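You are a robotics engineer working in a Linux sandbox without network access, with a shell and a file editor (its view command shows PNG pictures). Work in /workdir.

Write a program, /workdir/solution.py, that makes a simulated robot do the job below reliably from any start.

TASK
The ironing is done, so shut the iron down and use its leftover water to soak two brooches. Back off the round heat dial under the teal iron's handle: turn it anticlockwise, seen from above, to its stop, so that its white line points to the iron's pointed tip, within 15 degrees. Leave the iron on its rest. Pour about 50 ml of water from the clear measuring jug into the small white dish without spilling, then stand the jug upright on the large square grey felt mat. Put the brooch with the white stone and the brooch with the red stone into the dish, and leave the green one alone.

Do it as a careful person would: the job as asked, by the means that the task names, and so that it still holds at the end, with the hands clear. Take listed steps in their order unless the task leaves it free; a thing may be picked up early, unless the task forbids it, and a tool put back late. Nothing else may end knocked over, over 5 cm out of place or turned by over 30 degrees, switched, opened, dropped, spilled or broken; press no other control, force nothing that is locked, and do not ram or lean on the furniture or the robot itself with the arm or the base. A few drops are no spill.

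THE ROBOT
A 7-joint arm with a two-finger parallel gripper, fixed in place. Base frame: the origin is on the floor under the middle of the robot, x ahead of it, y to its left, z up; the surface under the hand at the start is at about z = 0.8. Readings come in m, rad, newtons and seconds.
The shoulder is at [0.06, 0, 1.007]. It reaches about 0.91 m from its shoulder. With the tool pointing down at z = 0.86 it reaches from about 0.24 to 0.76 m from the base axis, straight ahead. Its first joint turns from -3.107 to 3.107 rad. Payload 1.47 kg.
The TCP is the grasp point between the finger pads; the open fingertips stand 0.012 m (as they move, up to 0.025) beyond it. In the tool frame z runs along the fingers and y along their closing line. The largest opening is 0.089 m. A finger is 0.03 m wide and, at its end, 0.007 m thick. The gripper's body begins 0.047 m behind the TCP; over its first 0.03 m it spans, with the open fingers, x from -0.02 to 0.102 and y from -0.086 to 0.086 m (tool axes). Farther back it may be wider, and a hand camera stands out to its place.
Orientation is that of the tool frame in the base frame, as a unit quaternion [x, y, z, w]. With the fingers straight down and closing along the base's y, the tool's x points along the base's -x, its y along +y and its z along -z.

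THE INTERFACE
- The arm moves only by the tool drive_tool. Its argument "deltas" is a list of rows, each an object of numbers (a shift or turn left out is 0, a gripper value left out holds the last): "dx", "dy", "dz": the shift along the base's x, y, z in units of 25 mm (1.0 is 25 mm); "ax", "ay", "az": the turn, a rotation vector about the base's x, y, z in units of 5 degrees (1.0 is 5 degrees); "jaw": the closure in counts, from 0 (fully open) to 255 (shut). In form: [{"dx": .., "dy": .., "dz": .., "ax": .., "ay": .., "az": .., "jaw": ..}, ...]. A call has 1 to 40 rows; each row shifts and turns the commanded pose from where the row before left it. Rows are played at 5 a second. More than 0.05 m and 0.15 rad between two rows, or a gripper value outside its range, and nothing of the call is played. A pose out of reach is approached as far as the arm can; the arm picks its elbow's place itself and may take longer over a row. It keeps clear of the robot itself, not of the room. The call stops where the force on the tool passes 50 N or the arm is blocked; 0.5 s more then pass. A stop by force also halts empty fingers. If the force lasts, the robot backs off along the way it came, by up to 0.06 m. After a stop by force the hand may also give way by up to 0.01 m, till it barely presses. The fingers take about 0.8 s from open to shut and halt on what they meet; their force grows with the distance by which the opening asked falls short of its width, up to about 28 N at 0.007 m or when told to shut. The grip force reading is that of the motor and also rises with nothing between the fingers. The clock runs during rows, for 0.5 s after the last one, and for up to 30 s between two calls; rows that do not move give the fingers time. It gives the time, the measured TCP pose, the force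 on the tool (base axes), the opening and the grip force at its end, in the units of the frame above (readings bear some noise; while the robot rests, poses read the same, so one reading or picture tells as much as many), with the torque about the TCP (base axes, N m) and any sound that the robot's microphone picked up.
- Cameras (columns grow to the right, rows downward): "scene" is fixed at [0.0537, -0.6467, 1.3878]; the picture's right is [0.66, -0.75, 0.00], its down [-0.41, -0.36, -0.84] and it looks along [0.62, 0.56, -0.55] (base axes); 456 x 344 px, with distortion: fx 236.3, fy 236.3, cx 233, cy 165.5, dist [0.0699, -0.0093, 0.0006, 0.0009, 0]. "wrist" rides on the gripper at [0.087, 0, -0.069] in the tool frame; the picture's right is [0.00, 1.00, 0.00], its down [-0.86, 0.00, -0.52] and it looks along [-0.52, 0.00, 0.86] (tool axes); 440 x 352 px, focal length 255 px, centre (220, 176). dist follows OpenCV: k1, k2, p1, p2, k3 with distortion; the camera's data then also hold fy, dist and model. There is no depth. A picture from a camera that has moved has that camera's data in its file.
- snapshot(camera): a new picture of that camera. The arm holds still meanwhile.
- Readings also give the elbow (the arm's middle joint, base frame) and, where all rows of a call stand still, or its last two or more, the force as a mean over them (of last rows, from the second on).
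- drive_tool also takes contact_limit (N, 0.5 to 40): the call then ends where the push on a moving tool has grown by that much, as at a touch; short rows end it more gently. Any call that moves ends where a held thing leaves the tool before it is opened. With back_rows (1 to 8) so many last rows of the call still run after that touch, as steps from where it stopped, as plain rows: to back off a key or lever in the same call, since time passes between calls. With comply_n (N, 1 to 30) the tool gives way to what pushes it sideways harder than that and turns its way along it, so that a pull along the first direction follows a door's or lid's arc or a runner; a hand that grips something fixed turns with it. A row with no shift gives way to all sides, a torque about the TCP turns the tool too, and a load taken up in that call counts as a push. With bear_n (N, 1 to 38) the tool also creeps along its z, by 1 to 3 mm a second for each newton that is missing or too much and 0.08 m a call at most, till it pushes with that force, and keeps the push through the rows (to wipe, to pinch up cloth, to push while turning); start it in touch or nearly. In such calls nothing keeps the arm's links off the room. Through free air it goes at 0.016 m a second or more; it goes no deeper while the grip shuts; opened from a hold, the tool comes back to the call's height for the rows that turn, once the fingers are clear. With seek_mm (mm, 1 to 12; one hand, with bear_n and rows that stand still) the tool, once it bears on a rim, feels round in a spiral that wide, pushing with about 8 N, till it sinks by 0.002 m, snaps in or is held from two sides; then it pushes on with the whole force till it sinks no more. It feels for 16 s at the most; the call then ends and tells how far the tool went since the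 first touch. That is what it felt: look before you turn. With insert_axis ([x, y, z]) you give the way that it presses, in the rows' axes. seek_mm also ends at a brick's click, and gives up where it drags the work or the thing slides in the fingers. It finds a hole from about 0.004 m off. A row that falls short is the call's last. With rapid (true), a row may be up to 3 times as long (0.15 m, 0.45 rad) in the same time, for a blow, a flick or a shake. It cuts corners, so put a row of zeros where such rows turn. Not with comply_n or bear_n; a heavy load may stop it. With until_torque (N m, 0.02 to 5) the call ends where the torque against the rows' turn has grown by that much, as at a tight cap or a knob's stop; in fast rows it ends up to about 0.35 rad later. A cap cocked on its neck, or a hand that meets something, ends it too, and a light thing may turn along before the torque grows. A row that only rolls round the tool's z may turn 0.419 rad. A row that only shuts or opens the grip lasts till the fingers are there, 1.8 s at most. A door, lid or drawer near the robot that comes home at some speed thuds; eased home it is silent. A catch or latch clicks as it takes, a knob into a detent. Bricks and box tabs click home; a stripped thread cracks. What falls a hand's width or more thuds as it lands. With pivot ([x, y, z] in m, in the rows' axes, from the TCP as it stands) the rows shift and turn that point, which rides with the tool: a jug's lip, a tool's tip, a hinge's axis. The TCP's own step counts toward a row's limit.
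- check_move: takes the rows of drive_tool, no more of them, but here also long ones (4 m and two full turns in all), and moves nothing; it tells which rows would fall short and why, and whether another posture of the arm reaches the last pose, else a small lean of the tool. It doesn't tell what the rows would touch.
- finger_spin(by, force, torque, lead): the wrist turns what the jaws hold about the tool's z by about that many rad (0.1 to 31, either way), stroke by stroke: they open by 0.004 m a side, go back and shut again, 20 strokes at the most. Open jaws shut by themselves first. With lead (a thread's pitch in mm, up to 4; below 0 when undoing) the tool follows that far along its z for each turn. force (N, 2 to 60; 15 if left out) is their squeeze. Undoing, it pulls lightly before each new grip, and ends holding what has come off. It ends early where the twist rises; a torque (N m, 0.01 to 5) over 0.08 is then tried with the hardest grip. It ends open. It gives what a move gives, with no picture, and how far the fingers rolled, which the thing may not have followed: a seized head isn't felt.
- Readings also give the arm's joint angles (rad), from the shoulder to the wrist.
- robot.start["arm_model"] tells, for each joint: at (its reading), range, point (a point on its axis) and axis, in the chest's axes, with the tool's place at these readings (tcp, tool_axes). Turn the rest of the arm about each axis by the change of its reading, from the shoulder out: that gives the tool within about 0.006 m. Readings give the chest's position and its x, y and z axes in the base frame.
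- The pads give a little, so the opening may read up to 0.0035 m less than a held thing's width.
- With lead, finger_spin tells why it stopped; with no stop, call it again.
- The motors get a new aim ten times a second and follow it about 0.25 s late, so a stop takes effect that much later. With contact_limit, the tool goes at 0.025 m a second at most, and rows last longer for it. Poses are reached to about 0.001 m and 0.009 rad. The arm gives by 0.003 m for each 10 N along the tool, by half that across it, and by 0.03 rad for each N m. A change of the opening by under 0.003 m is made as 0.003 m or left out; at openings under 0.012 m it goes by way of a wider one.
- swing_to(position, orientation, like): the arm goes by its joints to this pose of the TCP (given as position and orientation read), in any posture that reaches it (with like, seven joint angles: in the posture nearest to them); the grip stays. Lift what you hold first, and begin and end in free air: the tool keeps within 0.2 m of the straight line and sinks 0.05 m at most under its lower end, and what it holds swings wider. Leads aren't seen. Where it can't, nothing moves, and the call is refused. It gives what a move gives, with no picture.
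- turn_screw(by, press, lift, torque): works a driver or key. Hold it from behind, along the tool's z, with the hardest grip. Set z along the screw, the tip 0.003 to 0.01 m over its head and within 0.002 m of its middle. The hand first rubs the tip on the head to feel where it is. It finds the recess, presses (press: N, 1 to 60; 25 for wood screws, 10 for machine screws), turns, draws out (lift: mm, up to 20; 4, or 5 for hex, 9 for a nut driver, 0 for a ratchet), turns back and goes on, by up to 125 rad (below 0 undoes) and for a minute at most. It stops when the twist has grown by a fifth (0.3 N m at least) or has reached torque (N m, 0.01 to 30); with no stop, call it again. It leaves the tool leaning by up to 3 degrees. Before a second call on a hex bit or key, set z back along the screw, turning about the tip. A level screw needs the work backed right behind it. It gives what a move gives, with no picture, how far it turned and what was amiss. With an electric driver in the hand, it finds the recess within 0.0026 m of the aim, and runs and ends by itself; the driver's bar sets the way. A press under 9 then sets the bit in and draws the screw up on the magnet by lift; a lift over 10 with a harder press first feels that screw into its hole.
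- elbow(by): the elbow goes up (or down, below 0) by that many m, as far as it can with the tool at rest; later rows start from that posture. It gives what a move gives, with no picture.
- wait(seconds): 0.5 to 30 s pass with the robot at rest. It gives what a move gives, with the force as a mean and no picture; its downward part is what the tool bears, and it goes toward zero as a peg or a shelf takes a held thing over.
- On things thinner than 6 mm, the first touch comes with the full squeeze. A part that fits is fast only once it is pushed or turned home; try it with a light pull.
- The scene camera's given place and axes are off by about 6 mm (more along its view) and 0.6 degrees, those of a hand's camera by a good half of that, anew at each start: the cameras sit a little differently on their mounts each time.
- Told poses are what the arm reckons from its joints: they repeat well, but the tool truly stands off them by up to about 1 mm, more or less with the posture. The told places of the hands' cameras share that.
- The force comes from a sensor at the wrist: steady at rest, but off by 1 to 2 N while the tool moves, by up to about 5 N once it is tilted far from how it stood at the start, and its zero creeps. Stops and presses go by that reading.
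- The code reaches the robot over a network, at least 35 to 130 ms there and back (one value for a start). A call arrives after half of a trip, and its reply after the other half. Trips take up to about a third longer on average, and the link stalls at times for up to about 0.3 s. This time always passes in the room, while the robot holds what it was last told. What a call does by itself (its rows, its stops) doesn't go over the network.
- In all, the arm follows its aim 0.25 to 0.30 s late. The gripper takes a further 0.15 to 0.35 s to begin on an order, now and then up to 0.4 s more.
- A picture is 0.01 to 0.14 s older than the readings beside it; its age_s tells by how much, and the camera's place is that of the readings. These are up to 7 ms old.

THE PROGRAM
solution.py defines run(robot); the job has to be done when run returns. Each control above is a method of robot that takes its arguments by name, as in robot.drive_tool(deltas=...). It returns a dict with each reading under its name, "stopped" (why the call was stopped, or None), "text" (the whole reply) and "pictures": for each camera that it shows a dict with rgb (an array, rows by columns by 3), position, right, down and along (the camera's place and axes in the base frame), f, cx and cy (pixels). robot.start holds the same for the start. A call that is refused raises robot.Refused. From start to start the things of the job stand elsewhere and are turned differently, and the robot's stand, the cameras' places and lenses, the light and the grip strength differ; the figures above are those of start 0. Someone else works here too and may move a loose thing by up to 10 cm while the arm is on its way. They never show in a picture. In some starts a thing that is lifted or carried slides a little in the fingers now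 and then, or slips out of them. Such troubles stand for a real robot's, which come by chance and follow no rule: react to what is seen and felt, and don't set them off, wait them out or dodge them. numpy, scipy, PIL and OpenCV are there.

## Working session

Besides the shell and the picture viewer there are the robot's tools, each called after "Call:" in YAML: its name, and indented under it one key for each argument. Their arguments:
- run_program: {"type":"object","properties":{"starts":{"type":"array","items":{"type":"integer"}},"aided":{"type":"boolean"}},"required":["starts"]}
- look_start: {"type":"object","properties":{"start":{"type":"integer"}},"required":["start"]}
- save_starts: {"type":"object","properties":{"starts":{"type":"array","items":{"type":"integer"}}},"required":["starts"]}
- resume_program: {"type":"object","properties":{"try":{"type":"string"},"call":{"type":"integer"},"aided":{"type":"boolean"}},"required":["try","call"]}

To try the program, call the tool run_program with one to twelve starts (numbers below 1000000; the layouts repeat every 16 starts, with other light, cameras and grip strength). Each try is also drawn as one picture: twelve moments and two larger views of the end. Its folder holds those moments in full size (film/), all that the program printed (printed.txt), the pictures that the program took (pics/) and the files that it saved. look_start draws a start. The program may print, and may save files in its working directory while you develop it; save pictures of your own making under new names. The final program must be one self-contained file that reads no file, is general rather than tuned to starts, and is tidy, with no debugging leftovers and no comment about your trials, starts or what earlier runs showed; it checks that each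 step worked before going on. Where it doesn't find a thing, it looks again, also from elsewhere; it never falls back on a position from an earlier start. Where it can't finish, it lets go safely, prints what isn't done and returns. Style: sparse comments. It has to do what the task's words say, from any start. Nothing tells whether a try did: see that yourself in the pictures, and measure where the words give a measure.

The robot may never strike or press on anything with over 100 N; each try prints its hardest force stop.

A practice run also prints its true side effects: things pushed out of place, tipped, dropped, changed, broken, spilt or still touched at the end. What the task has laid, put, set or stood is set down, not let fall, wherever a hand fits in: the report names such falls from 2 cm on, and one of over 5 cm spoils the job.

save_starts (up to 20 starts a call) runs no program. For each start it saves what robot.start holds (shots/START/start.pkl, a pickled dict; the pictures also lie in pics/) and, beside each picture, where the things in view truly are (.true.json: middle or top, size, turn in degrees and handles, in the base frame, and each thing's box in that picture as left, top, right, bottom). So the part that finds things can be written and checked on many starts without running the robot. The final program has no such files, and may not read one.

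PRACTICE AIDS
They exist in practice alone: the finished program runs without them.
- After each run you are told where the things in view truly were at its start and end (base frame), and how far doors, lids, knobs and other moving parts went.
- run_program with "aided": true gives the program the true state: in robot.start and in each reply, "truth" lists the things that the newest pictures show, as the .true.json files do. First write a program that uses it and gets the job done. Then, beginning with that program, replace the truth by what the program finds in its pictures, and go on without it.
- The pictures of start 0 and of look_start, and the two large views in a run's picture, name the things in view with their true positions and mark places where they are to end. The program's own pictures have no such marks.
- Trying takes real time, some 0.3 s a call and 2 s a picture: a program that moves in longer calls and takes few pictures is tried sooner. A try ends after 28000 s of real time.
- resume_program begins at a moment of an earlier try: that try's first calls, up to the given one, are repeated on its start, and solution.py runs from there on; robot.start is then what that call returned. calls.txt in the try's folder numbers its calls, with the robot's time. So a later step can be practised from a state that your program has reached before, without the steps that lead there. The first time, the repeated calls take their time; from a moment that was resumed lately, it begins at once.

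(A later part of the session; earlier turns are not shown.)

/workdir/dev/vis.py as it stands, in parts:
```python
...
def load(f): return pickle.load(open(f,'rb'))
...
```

```bash
cd /workdir && ls -la . src dev out runs && cat src/a_base.py && cat dev/e6.py
```

```text
.:
total 44
drwxr-xr-x  9 agent agent 4096 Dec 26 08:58 .
drwxr-xr-x 22 root  root  4096 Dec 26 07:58 ..
drwxr-xr-x  2 agent agent 4096 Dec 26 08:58 dev
drwxr-xr-x  2 agent agent 4096 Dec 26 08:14 out
drwxr-xr-x  2 agent agent 4096 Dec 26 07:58 pics
drwxr-xr-x  8 agent agent 4096 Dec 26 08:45 runs
drwxr-xr-x 18 agent agent 4096 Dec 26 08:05 shots
-rw-r--r--  1 agent agent 8108 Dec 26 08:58 solution.py
drwxr-xr-x  2 agent agent 4096 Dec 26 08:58 src
drwxr-xr-x  3 agent agent 4096 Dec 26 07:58 start0

dev:
total 80
drwxr-xr-x 2 agent agent 4096 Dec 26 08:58 .
drwxr-xr-x 9 agent agent 4096 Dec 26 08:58 ..
-rw-r--r-- 1 agent agent  694 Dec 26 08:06 e1.py
-rw-r--r-- 1 agent agent 1630 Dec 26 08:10 e2.py
-rw-r--r-- 1 agent agent 1510 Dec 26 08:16 e3.py
-rw-r--r-- 1 agent agent 2458 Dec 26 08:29 e4.py
-rw-r--r-- 1 agent agent 1847 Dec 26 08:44 e5.py
-rw-r--r-- 1 agent agent 2337 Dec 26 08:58 e6.py
-rw-r--r-- 1 agent agent 1816 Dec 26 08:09 kin0.py
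-rw-r--r-- 1 agent agent 3341 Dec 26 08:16 lib0.py
-rw-r--r-- 1 agent agent 1641 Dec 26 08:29 lib1.py
-rw-r--r-- 1 agent agent  898 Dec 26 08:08 mo.py
-rw-r--r-- 1 agent agent  992 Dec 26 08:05 mont.py
-rw-r--r-- 1 agent agent  576 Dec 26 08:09 t1.py
-rw-r--r-- 1 agent agent  461 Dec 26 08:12 t2.py
-rw-r--r-- 1 agent agent  704 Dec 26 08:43 t3.py
-rw-r--r-- 1 agent agent  817 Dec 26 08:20 t4.py
-rw-r--r-- 1 agent agent  561 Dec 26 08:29 t5.py
-rw-r--r-- 1 agent agent  785 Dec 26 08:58 t6.py
-rw-r--r-- 1 agent agent 3026 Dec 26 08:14 vis.py

out:
total 10404
drwxr-xr-x 2 agent agent    4096 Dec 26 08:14 .
drwxr-xr-x 9 agent agent    4096 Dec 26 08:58 ..
-rw-r--r-- 1 agent agent 1379453 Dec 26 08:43 a.png
-rw-r--r-- 1 agent agent 2802637 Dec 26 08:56 b.png
-rw-r--r-- 1 agent agent 1844483 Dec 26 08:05 m_scene0.png
-rw-r--r-- 1 agent agent 1767349 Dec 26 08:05 m_scene1.png
-rw-r--r-- 1 agent agent 1397149 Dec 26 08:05 m_wrist0.png
-rw-r--r-- 1 agent agent 1437247 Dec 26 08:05 m_wrist1.png
-rw-r--r-- 1 agent agent     176 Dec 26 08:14 x0.npy

runs:
total 32
drwxr-xr-x 8 agent agent 4096 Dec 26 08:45 .
drwxr-xr-x 9 agent agent 4096 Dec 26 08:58 ..
drwxr-xr-x 4 agent agent 4096 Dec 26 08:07 002_start0
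drwxr-xr-x 4 agent agent 4096 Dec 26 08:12 003_start0
drwxr-xr-x 4 agent agent 4096 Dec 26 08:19 004_start0
drwxr-xr-x 4 agent agent 4096 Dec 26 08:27 005_start0
drwxr-xr-x 4 agent agent 4096 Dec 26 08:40 006_start0
drwxr-xr-x 4 agent agent 4096 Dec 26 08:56 007_start0

src:
total 16
drwxr-xr-x 2 agent agent 4096 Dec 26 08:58 .
drwxr-xr-x 9 agent agent 4096 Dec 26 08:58 ..
-rw-r--r-- 1 agent agent 5771 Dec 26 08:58 a_base.py
"""Turn the iron's dial off, pour 50 ml into the dish, park the jug and soak two brooches."""
import itertools

import cv2
import numpy as np
from scipy import ndimage, optimize
from scipy.spatial.transform import Rotation

UP = np.array([0.0, 0.0, 1.0])
TABLE = 0.8
MAT_TOP = TABLE + 0.012
MAT_HALF = 0.265
SHOULDER = np.array([0.06, 0.0, 1.007])
CAMERA_AT = np.array([0.087, 0.0, -0.069])
CAMERA_AXES = np.array([[0.0, -0.856, -0.517], [1.0, 0.0, 0.0], [0.0, -0.517, 0.856]])
CAMERA_PITCH = 31.1
FULL_OPENING = 0.0888


class Unfinished(Exception):
    """A step of the job could not be done."""


# ---------------------------------------------------------------- geometry

def turn(vector):
    return Rotation.from_rotvec(vector).as_matrix()


def turn_between(a, b):
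    return Rotation.from_matrix(b @ np.swapaxes(a, -1, -2)).as_rotvec()


def rot_x(degrees):
    return turn([np.radians(degrees), 0, 0])


def rot_y(degrees):
    return turn([0, np.radians(degrees), 0])


def rot_z(degrees):
    return turn([0, 0, np.radians(degrees)])


def heading(degrees):
    a = np.radians(degrees)
    return np.stack([np.cos(a), np.sin(a), 0 * a], -1)


def bearing(vector):
    return np.degrees(np.arctan2(vector[1], vector[0]))


def wrap(degrees):
    return (degrees + 180) % 360 - 180


def norm(v):
    return np.linalg.norm(v, axis=-1)


def at_height(point, z):
    return np.array([point[0], point[1], z])


def tool_axes(yaw, lean=0.0):
    """Fingers lean from straight down towards the heading yaw; the camera is on that side."""
    return rot_z(yaw) @ rot_y(-lean) @ np.diag([1.0, -1.0, -1.0])


def camera_pose(target, distance, yaw, pitch):
    """Tool pose at which the wrist camera looks at target, pitch degrees off the vertical."""
    axes = tool_axes(yaw, pitch + CAMERA_PITCH)
    return np.asarray(target) - axes @ (CAMERA_AT + distance * CAMERA_AXES[:, 2]), axes


def fingertip(opening):
    """How far the fingertips stand beyond the TCP."""
    return np.sqrt(0.055 ** 2 - (0.0355 - (FULL_OPENING - opening) / 2) ** 2) - 0.030


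def line(start, end, step=0.03, angle=6.0, ease=False):
    """Poses from start (left out) to end."""
    shift, spin = end[0] - start[0], turn_between(start[1], end[1])
    count = max(1.0, norm(shift) / step, np.degrees(norm(spin)) / angle)
    count = int(np.ceil(count * (1.5 if ease else 1.0) - 1e-6))
    t = np.arange(1, count + 1) / count
    if ease:
        t = t * t * (3 - 2 * t)
    return [(start[0] + u * shift, turn(u * spin) @ start[1]) for u in t]


def polyline(poses, **pace):
    return [p for a, b in zip(poses, poses[1:]) for p in line(a, b, **pace)]


def shifted(pose, shift):
    return pose[0] + shift, pose[1]


class Kinematics:
    """The arm's model; all methods work on stacks of postures."""

    def __init__(self, start):
        model, chest = start["arm_model"], np.array(start["chest position"])
        self.zero = np.array(model["at"])
        self.limits = np.array(model["range"]) + [0.15, -0.15]
        self.points = np.array(model["point"]) + chest
        self.axes = np.array(model["axis"]) / norm(np.array(model["axis"]))[:, None]
        self.tcp = np.array(model["tcp"]) + chest
        self.tool = Rotation.from_matrix(np.array(model["tool_axes"]).T).as_matrix()
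        self.skew = np.cross(np.eye(3), self.axes[:, None])

    def forward(self, q):
        d = (q - self.zero)[..., None, None]
        turns = np.eye(3) + np.sin(d) * self.skew + (1 - np.cos(d)) * (self.skew @ self.skew)
        frame, shift = np.tile(np.eye(3), (len(q), 1, 1)), np.zeros((len(q), 3))
        points, axes = np.empty((2, len(q), 7, 3))
        for i in range(7):
            points[:, i], axes[:, i] = frame @ self.points[i] + shift, frame @ self.axes[i]
            frame = frame @ turns[:, i]
            shift = points[:, i] - frame @ self.points[i]
        return frame @ self.tcp + shift, frame @ self.tool, points, axes

    def converge(self, q, position, axes, rounds, elbow_up=False):
        """Least-motion inverse kinematics, as the arm does it. Returns postures and misses."""
        for i in range(rounds + 1):
            tcp, tool, points, joint_axes = self.forward(q)
            miss = np.hstack([position - tcp, 0.3 * turn_between(tool, axes)])
            if i == rounds:
                return q, norm(miss)
            jac = np.concatenate([np.cross(joint_axes, tcp[:, None] - points), 0.3 * joint_axes], 2)
            inverse = jac @ np.linalg.inv(np.swapaxes(jac, 1, 2) @ jac + 2e-5 * np.eye(6))
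            wish = np.zeros_like(q)
            if elbow_up and i < rounds - 4:
                wish[:, 2] = -0.5 * q[:, 2]
            step = wish + np.einsum("nij,nj->ni", inverse, miss - np.einsum("nij,ni->nj", jac, wish))
            step *= np.minimum(1, 0.4 / (np.abs(step).max(1, keepdims=True) + 1e-9))
            q = np.clip(q + step, *self.limits.T)

    def postures(self, poses):
        """The best elbow-up posture for each pose, or NaN where there is none."""
        seeds = np.array([[0, 0.3, 0, 1.6, j5, 1.3, j7] for j5 in (0, -1.2, 1.2) for j7 in (0, -2, 2)])
        position = np.repeat([p for p, _ in poses], len(seeds), 0)
        axes = np.repeat([a for _, a in poses], len(seeds), 0)
        q = np.tile(seeds, (len(poses), 1))
        q[:, 0] = np.arctan2(position[:, 1], position[:, 0] - SHOULDER[0])
        q, miss = self.converge(q, position, axes, 30, elbow_up=True)
        cost = np.abs(q) @ [0, 0, 2, 0, 0.3, 0, 0.1] + 2.0 * (q[:, 5] < 0)
        cost[(miss > 5e-4) | (q[:, 3] < 0.65) | (np.abs(q[:, 2]) > 0.5)] = np.inf
        cost, q = cost.reshape(len(poses), -1), q.reshape(len(poses), -1, 7)
        best = q[np.arange(len(poses)), cost.argmin(1)]
        best[np.isinf(cost.min(1))] = np.nan
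        return best
import pickle
def thing(o,name): return [x for x in o['truth'] if x['name']==name]
def run(robot):
    K=Kinematics(robot.start); out={}
    st={'q':np.array(robot.start['joint angles']),'o':robot.start}
    def swing(pose,q=None):
        q=K.postures([pose])[0] if q is None else q
        if np.isnan(q[0]): print('unreachable',pose[0]); return False
        o=robot.swing_to(position=pose[0].tolist(),orientation=Rotation.from_matrix(pose[1]).as_quat().tolist(),like=q.tolist())
        st['o']=o
        print(np.round(pose[0],3),np.round(q,2),np.round(np.array(o['joint angles'])-q,2),o['stopped'])
        return True
    def view(name,pose):
        if not swing(pose): return
        o=robot.snapshot(camera='wrist')
        out[name]=dict(pic=o['pictures']['wrist'],o={k:v for k,v in st['o'].items() if k not in('pictures',)},truth=o['truth'])
        st['t']=o
    q=st['q'].copy()
    if q[0]>0.4:
        q[0]=0.3; f=K.forward(q[None]); swing((f[0][0],f[1][0]),q)
    view('S3',(np.array([0.41,0.1,1.18]),tool_axes(0,0)))
    view('S2',camera_pose([0.52,-0.15,0.8],0.48,0,0))
    view('S1',camera_pose([0.52,0.30,0.8],0.48,0,0))
    out['scene']=robot.snapshot(camera='scene')['pictures']['scene']
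    j=thing(st['t'],'measuring jug')[0]; c=at_height(np.array(j['centre'])-0.0155*heading(j['yaw']),0.945)
    az=bearing(c-SHOULDER)
    view('J1',camera_pose(c-0.03*heading(az),0.27,az,5))
    view('J2',camera_pose(c-0.01*heading(az),0.19,az,10))
    view('J3',camera_pose(c-0.04*UP,0.25,75,25))
    view('J4',camera_pose(c-0.04*UP,0.25,30,30))
    d=np.array(thing(st['t'],'iron heat dial')[0]['centre'])
    view('D0',camera_pose(d,0.3,90,45))
    view('D1',camera_pose(d,0.21,90,51))
    view('D2',camera_pose(d,0.165,90,51))
    swing(camera_pose(d,0.3,90,45))
    m=thing(st['t'],'pressing mat')[0]['top']
    for n,b in (('B1',[-0.03,0.2,0]),('B2',[-0.2,0.22,0]),('B3',[0.03,-0.06,0])):
        b=np.array(m)+b
        if n=='B3': view(n,camera_pose(b,0.25,bearing(b-SHOULDER),0))
        else: view(n,(b+0.09*UP,tool_axes(bearing(b-SHOULDER),0)))
    e=np.array(thing(st['t'],'trinket dish')[0]['centre'])
    swing((e+0.25*UP+[0.03,0,0],tool_axes(bearing(e-SHOULDER),0)))
    view('E1',(e+0.11*UP+[0.01,0,0],tool_axes(bearing(e-SHOULDER),0)))
    out['start']=robot.start
    pickle.dump(out,open('views.pkl','wb'))
```

```bash
cd /workdir && cat dev/lib0.py dev/lib1.py dev/e3.py dev/e5.py dev/vis.py dev/mo.py
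```

```text
import numpy as np, pickle, os, time
from scipy.spatial.transform import Rotation as Rot
CAM_P=np.array([0.087,0,-0.069])
CAM_R=np.array([[0,-0.856,-0.517],[1,0,0],[0,-0.517,0.856]])
def unit(v):
    v=np.asarray(v,float); return v/np.linalg.norm(v)
def rv(v): return Rot.from_rotvec(v).as_matrix()
def Rz(d): return rv([0,0,np.radians(d)])
def Ry(d): return rv([0,np.radians(d),0])
def Rx(d): return rv([np.radians(d),0,0])
DOWN=np.diag([-1.,1,-1])
def tool(yaw,lean=0,roll=0):
    return Rz(yaw)@Ry(-lean)@DOWN@Rz(roll)
class Arm:
    def __init__(s,robot):
        s.r=robot; s.take(robot.start); s.n=0; s.log=[]
    def take(s,o):
        s.o=o
        if 'position' in o:
            s.p=np.array(o['position']); s.R=Rot.from_quat(o['orientation']).as_matrix()
        return o
    def rows(s,p,R,v=0.04,w=0.13,jaw=None,p0=None,R0=None):
        p0=s.p if p0 is None else p0; R0=s.R if R0 is None else R0
        d=np.asarray(p)-p0; a=Rot.from_matrix(R@R0.T).as_rotvec()
        n=int(max(1,np.ceil(np.linalg.norm(d)/v),np.ceil(np.linalg.norm(a)/w)))
        row=dict(zip(('dx','dy','dz'),map(float,d/n/0.025))); row.update(zip(('ax','ay','az'),map(float,np.degrees(a)/n/5)))
        if jaw is not None: row['jaw']=jaw
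        return [dict(row) for _ in range(n)]
    def play(s,rows,**k):
        for i in range(0,len(rows),40):
            o=s.take(s.r.drive_tool(deltas=rows[i:i+40],**k))
            if o['stopped']: print('STOP',o['stopped']); break
        return o
    def go(s,p,R=None,v=0.04,w=0.13,jaw=None,**k):
        R=s.R if R is None else R
        o=s.play(s.rows(p,R,v,w,jaw),**k)
        e=np.linalg.norm(s.p-p); a=Rot.from_matrix(R@s.R.T).magnitude()
        print('go',np.round(p,4),'err %.4f %.4f'%(e,a),'q',o['joint angles'] if 'joint angles' in o else '', 'F',o['wrist_force'],'t',o['time'])
        return o
    def snap(s,cam='wrist',name=None):
        o=s.r.snapshot(camera=cam); pic=o['pictures'][cam]
        s.n+=1
        pickle.dump(dict(pic=pic,p=s.p,R=s.R,truth=o.get('truth')),open(f'{name or "v"}_{s.n:02d}.pkl','wb'))
        return pic
    def view(s,target,dist,yaw,pitch,name=None,roll=0):
        # camera looks at target, pitch = degrees from straight down
        R=tool(yaw,pitch-31.1,roll)
        along=R@CAM_R[:,2]
        p=np.asarray(target)-along*dist-R@CAM_P
        s.go(p,R)
        return s.snap('wrist',name)
def thing(o,name):
    t=o['truth']; t=t['things'] if isinstance(t,dict) else t
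    return [x for x in t if x['name']==name]
def tip(w): return 0.012+np.sqrt(0.055**2-(0.035465-(0.0888-w)/2)**2)-0.042039
def swing(a,K,p,R,q=None):
    q=K.solve(p,R,np.array(a.o['joint angles'])) if q is None else q
    o=a.take(a.r.swing_to(position=list(map(float,p)),orientation=list(map(float,Rot.from_matrix(R).as_quat())),like=list(map(float,q))))
    print(' swing',np.round(q,2),o['joint angles'],o['time'],np.round(a.p-p,4),o['stopped'])
def show(o,tag=''):
    print(tag,{k:o[k] for k in ('time','position','orientation','wrist_force','mean force','torque','grip_width','grip_force','stopped') if k in o},[ (k,v) for k,v in o.items() if k not in ('time','position','orientation','wrist_force','mean force','torque','grip_width','grip_force','stopped','text','truth','pictures','joint angles','elbow','chest position','chest axes',"joints allow a turn about the tool's z of")])
class Arm2(Arm):
    def __init__(s,robot):
        Arm.__init__(s,robot); s.cp=s.p.copy(); s.cR=s.R.copy(); s.K=Kin(robot.start)
    def follow(s,poses,jaw=None,**k):
        rows=[]; p,R=s.cp,s.cR
        for p1,R1 in poses:
            row=dict(zip(('dx','dy','dz','ax','ay','az'),map(float,np.r_[(p1-p)/0.025,np.degrees(Rot.from_matrix(R1@R.T).as_rotvec())/5])))
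            if jaw is not None: row['jaw']=jaw
            rows.append(row); p,R=p1,R1
        o=s.play(rows,**k)
        if o['stopped']: s.cp,s.cR=s.p.copy(),s.R.copy()
        else: s.cp,s.cR=np.array(p),R
        e=np.linalg.norm(s.p-s.cp); a=Rot.from_matrix(s.cR@s.R.T).magnitude()
        if e>0.003 or a>0.02: print('LAG',e,a,o['text']); assert e<0.02
        return o
    def move(s,p,R=None,v=0.03,w=0.1,jaw=None,ease=True,**k):
        R=s.cR if R is None else R
        d=np.asarray(p)-s.cp; a=Rot.from_matrix(R@s.cR.T).as_rotvec()
        n=int(np.ceil(max(1,np.linalg.norm(d)/v,np.linalg.norm(a)/w)*(1.5 if ease else 1)))
        t=np.arange(1,n+1)/n
        if ease: t=t*t*(3-2*t)
        return s.follow([(s.cp+d*u,rv(a*u)@s.cR) for u in t],jaw,**k)
    def swing(s,p,R,q=None):
        swing(s,s.K,p,R,q); s.cp,s.cR=np.array(p),R
    def weigh(s,t=2):
        o=s.take(s.r.wait(seconds=t)); return np.array(o['mean force'])
def pinch(phi,lean,side,depth=0.024):
    r=Rz(phi)[:,0]
    R=Rz(phi)@Ry(2.8)@Rx(lean)@np.array([[0,side,0],[side,0,0],[0,0,-1.]])
    return r*(0.0588-depth*0.048)+[0,0,0.145-depth],R
def jugpose(o):
    j=thing(o,'measuring jug')[0]
    J=Rz(j['yaw']+180)
    return np.array([*j['centre'][:2],j['foot_top_z'][0]])+0.0155*J[:,0],J
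def run(robot):
    a=Arm(robot); K=Kin(robot.start)
    d=np.array(thing(robot.start,'iron heat dial')[0]['centre'])
    L=82
    def pose(yaw,u,z):
        R=tool(yaw,L,180); h=Rz(yaw)[:,0]
        corner=np.array([d[0],d[1],z])+u*h
        return corner-R@np.array([-0.015,0,tip(0.04)]),R
    p,R=pose(90,-0.12,1.0)
    swing(a,K,p,R,K.ik(p,R,[0,0.7,0,1.5,1.4,1.4,-2.3])[0])
    for j in (30,60,90,120,150,180,210,240,255,100):
        show(a.play([{'jaw':j}]),j)
    for i in range(3): show(a.play([{}]),'zero')
    for i in range(6): show(a.play([{'az':0.04}]),'az0.2deg')
    a.go(*pose(90,-0.06,0.886)); a.snap(name='d')
    a.go(*pose(90,0.006,0.886),v=0.005,contact_limit=4); show(a.o); a.snap(name='d')
    a.go(*pose(90,0.006,0.874),v=0.0007,contact_limit=3); show(a.o); print(a.o['text'])
    z=(a.p+a.R@np.array([-0.015,0,tip(a.o['grip_width'])]))[2]; print('corner z',z)
    show(a.play([{},{},{}]))
    z+=0.0025
    a.go(*pose(90,0.006,z)); show(a.o)
    for k in range(5):
        a.go(*pose(68,0.006,z),w=0.04); show(a.o,'back')
        show(a.play([{'jaw':150},{},{}]),'shut'); a.snap(name='d')
        piv=np.array([d[0],d[1],a.p[2]])-a.p
        show(a.play([{'az':0.4}]*18,pivot=list(map(float,piv)),until_torque=0.15),'turn')
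        a.snap(name='d')
        print('dial',thing(pickle.load(open(f'd_{a.n:02d}.pkl','rb')),'iron heat dial')[0]['now'])
        show(a.play([{'jaw':100}]),'open')
    a.go(*pose(90,0.006,z),w=0.04)
    a.go(*pose(90,-0.06,z+0.002),v=0.01); a.snap(name='d')
def run(robot):
    a=Arm2(robot)
    c,J=jugpose(robot.start); dish=np.array(thing(robot.start,'trinket dish')[0]['centre'])
    g,G=pinch(140,0,-1)
    p=c+J@g; R=J@G
    a.swing(p+[0,0,0.09],R); a.play([{'jaw':170}])
    a.move(p,v=0.005,contact_limit=5); print('w0',a.weigh())
    show(a.play([{'jaw':255},{},{}]),'shut')
    a.move(p+[0,0,0.02],v=0.005); print('w1',a.weigh())
    a.move(p+[-0.05,-0.01,0.17],v=0.02)
    def at(az,th,z):
        Jp=Rz(az)@Ry(th); o=np.array([*dish[:2],z])-0.0*Rz(az)[:,0]-Jp@[0.072,0,0.145]
        return o+Jp@g,Jp@G
    a.move(np.array([0.38,0.1,1.08]),Rz(-90)@a.cR,v=0.02,w=0.06)
    def h(th): return 0.8+np.interp(th,[0,15,30],[0.04,0.04,0.018])+0.145*np.cos(np.radians(th))-0.019*np.sin(np.radians(th))
    def tilt(t0,t1,n):
        u=np.linspace(0,1,n+1)[1:]; u=u*u*(3-2*u)
        a.follow([at(270,t,h(t)) for t in t0+(t1-t0)*u])
    def view():
        p,R=at(270,0,h(0)); a.move(p+[0.0,-0.17,0.02],R,v=0.02); a.snap(name='j'); print(a.weigh(1)); a.move(p,R,v=0.02)
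    a.move(*at(270,0,h(0)),v=0.02,w=0.06); a.snap(name='j')
    view()
    for t in [54,55,56,57]:
        tilt(0,t-5,25); tilt(t-5,t,6); a.weigh(2); R=a.R@G.T
        print('th',t,np.degrees(np.arccos(R[2,2])),a.o['time'],a.o.get('heard'))
        a.snap('scene',name='j'); print(thing(pickle.load(open(f'j_{a.n:02d}.pkl','rb')),'measuring jug'))
        tilt(t,0,25)
        view()
    def on(z):
        Jp=Rz(250); o=np.array([0.58,-0.15,z]); return o+Jp@g,Jp@G
    a.move(*on(0.87)); a.move(*on(0.822),v=0.01); a.snap(name='j'); print(a.weigh(1))
    a.move(*on(0.80),v=0.0008,ease=False,contact_limit=4); show(a.o); print(a.weigh(1))
    show(a.play([{'jaw':170}]))
    a.move(a.cp+[0,0,0.15],v=0.015); a.snap(name='j')
    a.swing(np.array([0.3,-0.1,1.05]),tool(0,0,180)); a.move(np.array([0.27,-0.1,0.9])); a.snap(name='j')
import sys; sys.path.insert(0,'dev')
exec(open('dev/lib0.py').read())
import cv2, glob, json
from PIL import Image
from mo import montage
np.set_printoptions(precision=4,suppress=True,linewidth=200)
def load(f): return pickle.load(open(f,'rb'))
def proj(pic,P):
    d=np.asarray(P)-pic['position']
    z=d@pic['along']
    return np.stack([pic['cx']+pic['f']*(d@pic['right'])/z,pic['cy']+pic['f']*(d@pic['down'])/z],-1)
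def ray(pic,u,v):
    return unit(pic['along']+pic['right']*(u-pic['cx'])/pic['f']+pic['down']*(v-pic['cy'])/pic['f'])
def plane(pic,o,eu,ev,w,h,res=0.0004,grid=0.01,gain=1):
    us=np.arange(-w,w,res); vs=np.arange(h,-h,-res)
    P=np.asarray(o)+us[None,:,None]*np.array(eu)+vs[:,None,None]*np.array(ev)
    uv=proj(pic,P).astype(np.float32)-0.5
    im=cv2.remap(pic['rgb'],uv[...,0],uv[...,1],cv2.INTER_CUBIC)
    im=np.clip(im*float(gain),0,255).astype(np.uint8)
    if grid:
        for i in range(-50,50):
            for j in range(-50,50):
                x=int(round((i*grid+w)/res)); y=int(round((h-j*grid)/res))
                cv2.circle(im,(x,y),2 if (i%5==0 and j%5==0) else 0,(255,255,0) if i and j else (255,0,0),-1)
    return im
def corrected(pic,x):
    # x: shift (3) and turn (3) in the camera's own axes
    C=np.stack([pic['right'],pic['down'],pic['along']],1)
    q=dict(pic); q['position']=pic['position']+C@x[:3]
    C=C@rv(x[3:6]); q['right'],q['down'],q['along']=C.T
    return q
def ba(pics,verbose=True):
    from scipy.optimize import least_squares
    sift=cv2.SIFT_create(contrastThreshold=0.015)
    F=[]
    for p in pics:
        g=cv2.cvtColor(p['rgb'],cv2.COLOR_RGB2GRAY); m=np.full(g.shape,255,np.uint8); m[220:,:135]=0; m[220:,300:]=0
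        k,d=sift.detectAndCompute(cv2.resize(g,None,fx=2,fy=2,interpolation=cv2.INTER_CUBIC),cv2.resize(m,None,fx=2,fy=2))
        F.append(((np.array([a.pt for a in k])+0.25)/2,d))
    M=[]
    for i in range(len(pics)):
        for j in range(i):
            ms=cv2.BFMatcher().knnMatch(F[i][1],F[j][1],k=2)
            g=[(m.queryIdx,m.trainIdx) for m,n in ms if m.distance<0.65*n.distance]
            if len(g)>=5:
                g=np.array(g)[:60]; M.append((i,j,F[i][0][g[:,0]],F[j][0][g[:,1]]))
    def rays(p,uv):
        r=p['along']+p['right']*((uv[:,:1]-p['cx'])/p['f'])+p['down']*((uv[:,1:]-p['cy'])/p['f']); return r/np.linalg.norm(r,axis=1,keepdims=True)
    def res(x):
        P=[corrected(p,x*1e-3) for p in pics]; out=[]
        for i,j,a,b in M:
            t=unit(P[i]['position']-P[j]['position']); ra=rays(P[i],a); rb=rays(P[j],b)
            na=np.cross(t,ra); nb=np.cross(t,rb)
            out.append(255*(na*rb).sum(1)/np.sqrt((na**2).sum(1)+(nb**2).sum(1)))
        return np.concatenate(out)
    r=least_squares(res,np.zeros(6),loss='cauchy',f_scale=2); r=least_squares(res,r.x,loss='cauchy',f_scale=0.5)
    if verbose: print('n',len(r.fun),'med0',np.median(abs(res(np.zeros(6)))),'med',np.median(abs(r.fun)),'x mm/mrad',r.x,'sd',0.5*np.sqrt(np.diag(np.linalg.inv(r.jac.T@r.jac))))
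    return r.x*1e-3
import sys, numpy as np, cv2, glob
from PIL import Image
def montage(ims,out,cols=3,scale=1,labels=None):
    h=max(i.shape[0] for i in ims); w=max(i.shape[1] for i in ims)
    t=[]
    for k,i in enumerate(ims):
        if i.ndim==2: i=np.dstack([i]*3)
        c=np.zeros((h,w,3),np.uint8); c[:i.shape[0],:i.shape[1]]=i[...,:3]
        c=cv2.resize(c,None,fx=scale,fy=scale,interpolation=cv2.INTER_CUBIC)
        if labels: cv2.putText(c,str(labels[k]),(4,16),0,0.5,(255,255,0),1)
        t.append(c)
    while len(t)%cols: t.append(np.zeros_like(t[0]))
    Image.fromarray(np.vstack([np.hstack(t[i:i+cols]) for i in range(0,len(t),cols)])).save(out)
if __name__=='__main__':
    out,cols,scale=sys.argv[1],int(sys.argv[2]),float(sys.argv[3]); fs=sys.argv[4:]
    montage([np.array(Image.open(f).convert('RGB')) for f in fs],out,cols,scale,[f.replace('runs/','').replace('pics/','') for f in fs])
```

```bash
cd /workdir && cat dev/t6.py; python3 - <<'E'
import pickle,json
s=pickle.load(open('shots/0/start.pkl','rb'))
for k,v in s.items():
    if k!='pictures': print(k,v)
for k,v in s['pictures'].items(): print(k,{a:(b.shape if a=='rgb' else b) for a,b in v.items()})
import glob
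for f in glob.glob('shots/0/**/*.true.json',recursive=True): print(f,open(f).read()[:3000])
E
```

```text
exec(open('src/a_base.py').read())
import pickle,time
np.set_printoptions(precision=2,suppress=True,linewidth=200)
st=pickle.load(open('shots/0/start.pkl','rb')); K=Kinematics(st)
print(K.forward(np.array([[-0.271, 1.267, 1.669, 2.234, -2.187, 1.677, -1.349]]))[0])
t=time.time()
c=np.array([0.67,0.485,0.945]); az=38; d=np.array([0.665,0.29,0.885])
P=[(np.array([0.41,0.1,1.18]),tool_axes(0,0)),camera_pose([0.52,-0.15,0.8],0.48,0,0),camera_pose([0.52,0.3,0.8],0.48,0,0),camera_pose(c-0.03*heading(az),0.27,az,5),camera_pose(c-0.01*heading(az),0.19,az,10),camera_pose(c-0.04*UP,0.25,75,25),camera_pose(c-0.04*UP,0.25,30,30),camera_pose(d,0.3,90,45),camera_pose(d,0.165,90,51),(np.array([0.72,-0.01,0.9]),tool_axes(0))]
print(np.hstack([[p for p,_ in P],K.postures(P)]),time.time()-t)
stopped None
text time: 0.0
position: [0.3778, 0.2675, 1.1157]
orientation: [0.0, 1.0, 0.0, 0.0]
wrist_force: [0.0, 0.0, 0.0]
torque: [0.0, 0.0, 0.0]
grip_width: 0.0888
grip_force: 0.0
joint angles: [0.749, -0.201, -0.042, 1.829, -0.009, 1.513, -2.433]
elbow: [0.056, -0.007, 1.3049]
chest position: [-0.0002, -0.0002, 1.0071]
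chest axes: [[1.0, -0.0002, 0.0], [0.0002, 1.0, 0.0], [0.0, 0.0, 1.0]]
time 0.0
position [0.3778, 0.2675, 1.1157]
orientation [0.0, 1.0, 0.0, 0.0]
wrist_force [0.0, 0.0, 0.0]
torque [0.0, 0.0, 0.0]
grip_width 0.0888
grip_force 0.0
joint angles [0.749, -0.201, -0.042, 1.829, -0.009, 1.513, -2.433]
elbow [0.056, -0.007, 1.3049]
chest position [-0.0002, -0.0002, 1.0071]
chest axes [[1.0, -0.0002, 0.0], [0.0002, 1.0, 0.0], [0.0, 0.0, 1.0]]
arm_model {'at': [0.74857, -0.20141, -0.04224, 1.82876, -0.00855, 1.51372, -2.43369], 'range': [[-3.05433, 3.05433], [-2.02458, 2.05949], [-3.05433, 3.05433], [-0.05236, 3.15905], [-3.05433, 3.05433], [-1.65806, 3.10669], [-3.05433, 3.05433]], 'point': [[0.06, 0.0, 0.0], [0.06, 0.0, 0.0], [0.0171, -0.0399, 0.2871], [0.0562, -0.0065, 0.2976], [0.3198, 0.2181, 0.3555], [0.3198, 0.2181, 0.3555], [0.3776, 0.2676, 0.2585]], 'axis': [[0.0, 0.0, 1.0], [-0.6806, 0.7327, 0.0], [-0.1465, -0.1361, 0.9798], [-0.6497, 0.7601, 0.0084], [0.7586, 0.649, -0.0568], [-0.6501, 0.7598, -0.0002], [0.0003, 0.0, -1.0]], 'slides': [False, False, False, False, False, False, False], 'tcp': [0.3777, 0.2676, 0.1087], 'tool_axes': [[-1.0, 0.0003, -0.0003], [0.0003, 1.0, 0.0], [0.0003, 0.0, -1.0]]}
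scene {'position': array([ 0.0537, -0.6467,  1.3878]), 'right': array([ 0.6649, -0.7469,  0.    ]), 'down': array([-0.4099, -0.3649, -0.836 ]), 'along': array([ 0.6244,  0.5559, -0.5488]), 'f': 236.3, 'cx': 233.0, 'cy': 165.5, 'fy': 236.3, 'dist': array([ 0.0699, -0.0093,  0.0006,  0.0009,  0.    ]), 'model': 'radial', 'age_s': 0.042, 'rgb': (344, 456, 3)}
wrist {'position': array([0.2905, 0.2677, 1.1851]), 'right': array([-2.1e-03,  1.0e+00, -6.0e-04]), 'down': array([0.856 , 0.0022, 0.5171]), 'along': array([ 5.171e-01,  6.000e-04, -8.560e-01]), 'f': 255.4, 'cx': 220.0, 'cy': 176.0, 'age_s': 0.019, 'rgb': (352, 440, 3)}
shots/0/pics/000_wrist.true.json {"time_s": 0.0, "things": [{"name": "iron heat dial", "centre": [0.665, 0.24, 0.885], "handles": [[0.665, 0.24, 0.886]], "moves": "turns", "axis": [0.0, 0.0, -1.0], "pivot": [0.665, 0.24, 0.88], "now": 170.0, "shut_open": [0.0, 270.0], "box": [210, 264, 215, 277]}, {"name": "measuring jug", "centre": [0.613, 0.455, 0.872], "size": [0.173, 0.12, 0.145], "yaw": -93.0, "tilt": 0, "foot_top_z": [0.8, 0.945], "handles": [[0.609, 0.375, 0.88]], "box": [276, 196, 405, 295]}, {"name": "trinket dish", "centre": [0.268, -0.125, 0.812], "size": [0.11, 0.11, 0.024], "yaw": 97.0, "tilt": 0, "foot_top_z": [0.8, 0.824]}, {"name": "pressing mat", "top": [0.743, -0.16, 0.811], "size": [0.52, 0.52], "yaw": -90.0}, {"name": "hijab brooch", "centre": [0.713, 0.04, 0.817], "size": [0.032, 0.03, 0.01], "yaw": -90.0, "tilt": 0, "foot_top_z": [0.812, 0.822]}, {"name": "hijab brooch", "centre": [0.543, 0.06, 0.817], "size": [0.032, 0.03, 0.01], "yaw": -90.0, "tilt": 0, "foot_top_z": [0.812, 0.822], "box": [90, 183, 109, 198]}, {"name": "iron", "centre": [0.65, 0.24, 0.882], "size": [0.28, 0.115, 0.151], "yaw": 0.0, "tilt": 0, "foot_top_z": [0.806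, 0.957], "handles": [[0.66, 0.24, 0.935]], "box": [179, 173, 232, 332]}, {"name": "iron rest", "centre": [0.65, 0.24, 0.803], "size": [0.14, 0.3, 0.006], "yaw": -90.0, "tilt": 0, "foot_top_z": [0.8, 0.806], "box": [161, 165, 243, 280]}]}
shots/0/pics/000_scene.true.json {"time_s": 0.0, "things": [{"name": "iron heat dial", "centre": [0.665, 0.24, 0.885], "handles": [[0.665, 0.24, 0.886]], "moves": "turns", "axis": [0.0, 0.0, -1.0], "pivot": [0.665, 0.24, 0.88], "now": 170.0, "shut_open": [0.0, 270.0], "box": [180, 131, 189, 136]}, {"name": "measuring jug", "centre": [0.613, 0.455, 0.872], "size": [0.173, 0.12, 0.145], "yaw": -93.0, "tilt": 0, "foot_top_z": [0.8, 0.945], "handles": [[0.609, 0.375, 0.88]], "box": [134, 108, 162, 141]}, {"name": "trinket dish", "centre": [0.268, -0.125, 0.812], "size": [0.11, 0.11, 0.024], "yaw": 97.0, "tilt": 0, "foot_top_z": [0.8, 0.824], "box": [138, 212, 175, 240]}, {"name": "pressing mat", "top": [0.743, -0.16, 0.811], "size": [0.52, 0.52], "yaw": -90.0}, {"name": "hijab brooch", "centre": [0.713, 0.04, 0.817], "size": [0.032, 0.03, 0.01], "yaw": -90.0, "tilt": 0, "foot_top_z": [0.812, 0.822], "box": [217, 154, 224, 158]}, {"name": "hijab brooch", "centre": [0.543, 0.06, 0.817], "size": [0.032, 0.03, 0.01], "yaw": -90.0, "tilt": 0, "foot_top_z": [0.812, 0.822], "box": [185, 166, 194, 171]}, {"name": "iron", "centre": [0.65, 0.24, 0.882], "size": [0.28, 0.115, 0.151], "yaw": 0.0, "tilt": 0, "foot_top_z": [0.806, 0.957], "handles": [[0.66, 0.24, 0.935]], "box": [159, 116, 211, 159]}, {"name": "iron rest", "centre": [0.65, 0.24, 0.803], "size": [0.14, 0.3, 0.006], "yaw": -90.0, "tilt": 0, "foot_top_z": [0.8, 0.806], "box": [150, 141, 215, 166]}]}
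```

View /workdir/out/m_scene0.png

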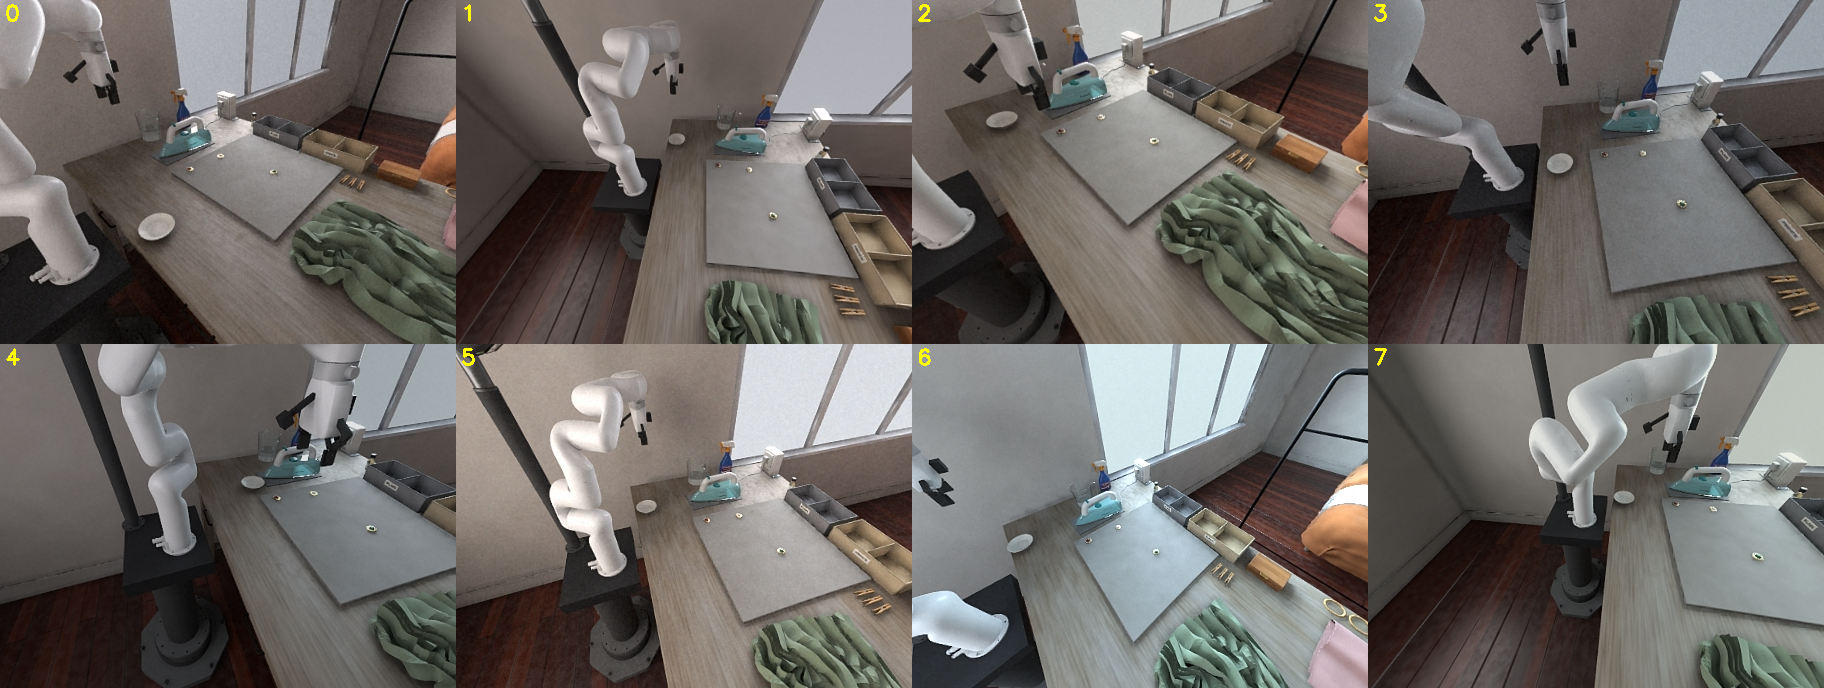

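```bash
cd /workdir && python3 - <<'E'
import json,glob
for s in range(16):
    T={}
    for c in('wrist','scene'):
        for t in json.load(open(f'shots/{s}/pics/000_{c}.true.json'))['things']:
            T[(t['name'],str(t.get('centre',t.get('top'))))]=t
    print(s,'; '.join(f"{k[0].split()[-1]} {t.get('centre',t.get('top'))[:2]} {t.get('yaw','')}" for k,t in sorted(T.items()) if k[0] not in('iron rest','iron heat dial')))
E
```

```text
0 brooch [0.543, 0.06] -90.0; brooch [0.713, 0.04] -90.0; iron [0.65, 0.24] 0.0; jug [0.613, 0.455] -93.0; mat [0.743, -0.16] -90.0; dish [0.268, -0.125] 97.0
1 brooch [0.517, 0.123] -90.0; brooch [0.687, 0.103] -90.0; jug [0.589, 0.497] -30.0; mat [0.717, -0.097] -90.0; dish [0.262, 0.321] 173.0
2 brooch [0.481, 0.11] -90.0; brooch [0.651, 0.09] -90.0; brooch [0.711, -0.17] -90.0; jug [0.557, 0.487] -48.0; mat [0.681, -0.11] -90.0; mat [0.681, -0.11] -90.0; dish [0.347, 0.315] -156.0
3 brooch [0.492, 0.01] -90.0; brooch [0.662, -0.01] -90.0; iron [0.65, 0.19] 0.0; jug [0.562, 0.376] -167.0; mat [0.692, -0.21] -90.0; dish [0.297, -0.014] 147.0
4 brooch [0.492, 0.06] -90.0; brooch [0.662, 0.04] -90.0; jug [0.63, 0.432] -91.0; mat [0.692, -0.16] -90.0; dish [0.44, 0.2] 92.0
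5 brooch [0.535, 0.06] -90.0; brooch [0.705, 0.04] -90.0; jug [0.613, 0.421] -81.0; mat [0.735, -0.16] -90.0; dish [0.266, 0.257] -125.0
6 brooch [0.517, 0.095] -90.0; brooch [0.687, 0.075] -90.0; jug [0.659, 0.402] -3.0; mat [0.717, -0.125] -90.0; dish [0.254, 0.297] -76.0
7 brooch [0.517, 0.094] -90.0; brooch [0.687, 0.074] -90.0; jug [0.458, 0.443] -141.0; mat [0.717, -0.126] -90.0; dish [0.257, 0.109] -173.0
8 brooch [0.517, 0.093] -90.0; brooch [0.687, 0.073] -90.0; brooch [0.747, -0.187] -90.0; jug [0.48, 0.451] 1.0; mat [0.717, -0.127] -90.0; mat [0.717, -0.127] -90.0; dish [0.318, -0.079] -115.0
9 brooch [0.496, 0.11] -90.0; brooch [0.666, 0.09] -90.0; iron [0.65, 0.29] 0.0; jug [0.656, 0.488] 163.0; mat [0.696, -0.11] -90.0; dish [0.276, 0.296] -132.0
10 brooch [0.482, 0.06] -90.0; brooch [0.652, 0.04] -90.0; jug [0.557, 0.443] -136.0; mat [0.682, -0.16] -90.0; dish [0.259, 0.211] -103.0
11 brooch [0.517, 0.09] -90.0; brooch [0.687, 0.07] -90.0; iron [0.65, 0.24] 0.0; jug [0.55, 0.431] 74.0; mat [0.717, -0.13] -90.0; dish [0.348, 0.158] 23.0
12 brooch [0.517, 0.047] -90.0; brooch [0.687, 0.027] -90.0; iron [0.65, 0.19] 0.0; jug [0.596, 0.406] -158.0; mat [0.717, -0.173] -90.0; dish [0.286, 0.164] 52.0
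13 brooch [0.484, 0.06] -90.0; brooch [0.654, 0.04] -90.0; jug [0.637, 0.438] 155.0; mat [0.684, -0.16] -90.0; dish [0.326, -0.055] -171.0
14 brooch [0.543, 0.06] -90.0; brooch [0.713, 0.04] -90.0; iron [0.65, 0.24] 0.0; drawer [0.388, 0.162] ; jug [0.599, 0.449] -100.0; mat [0.743, -0.16] -90.0; dish [0.356, 0.287] -2.0
15 brooch [0.55, 0.01] -90.0; brooch [0.72, -0.01] -90.0; jug [0.499, 0.371] 175.0; mat [0.75, -0.21] -90.0; dish [0.393, 0.188] 163.0
```

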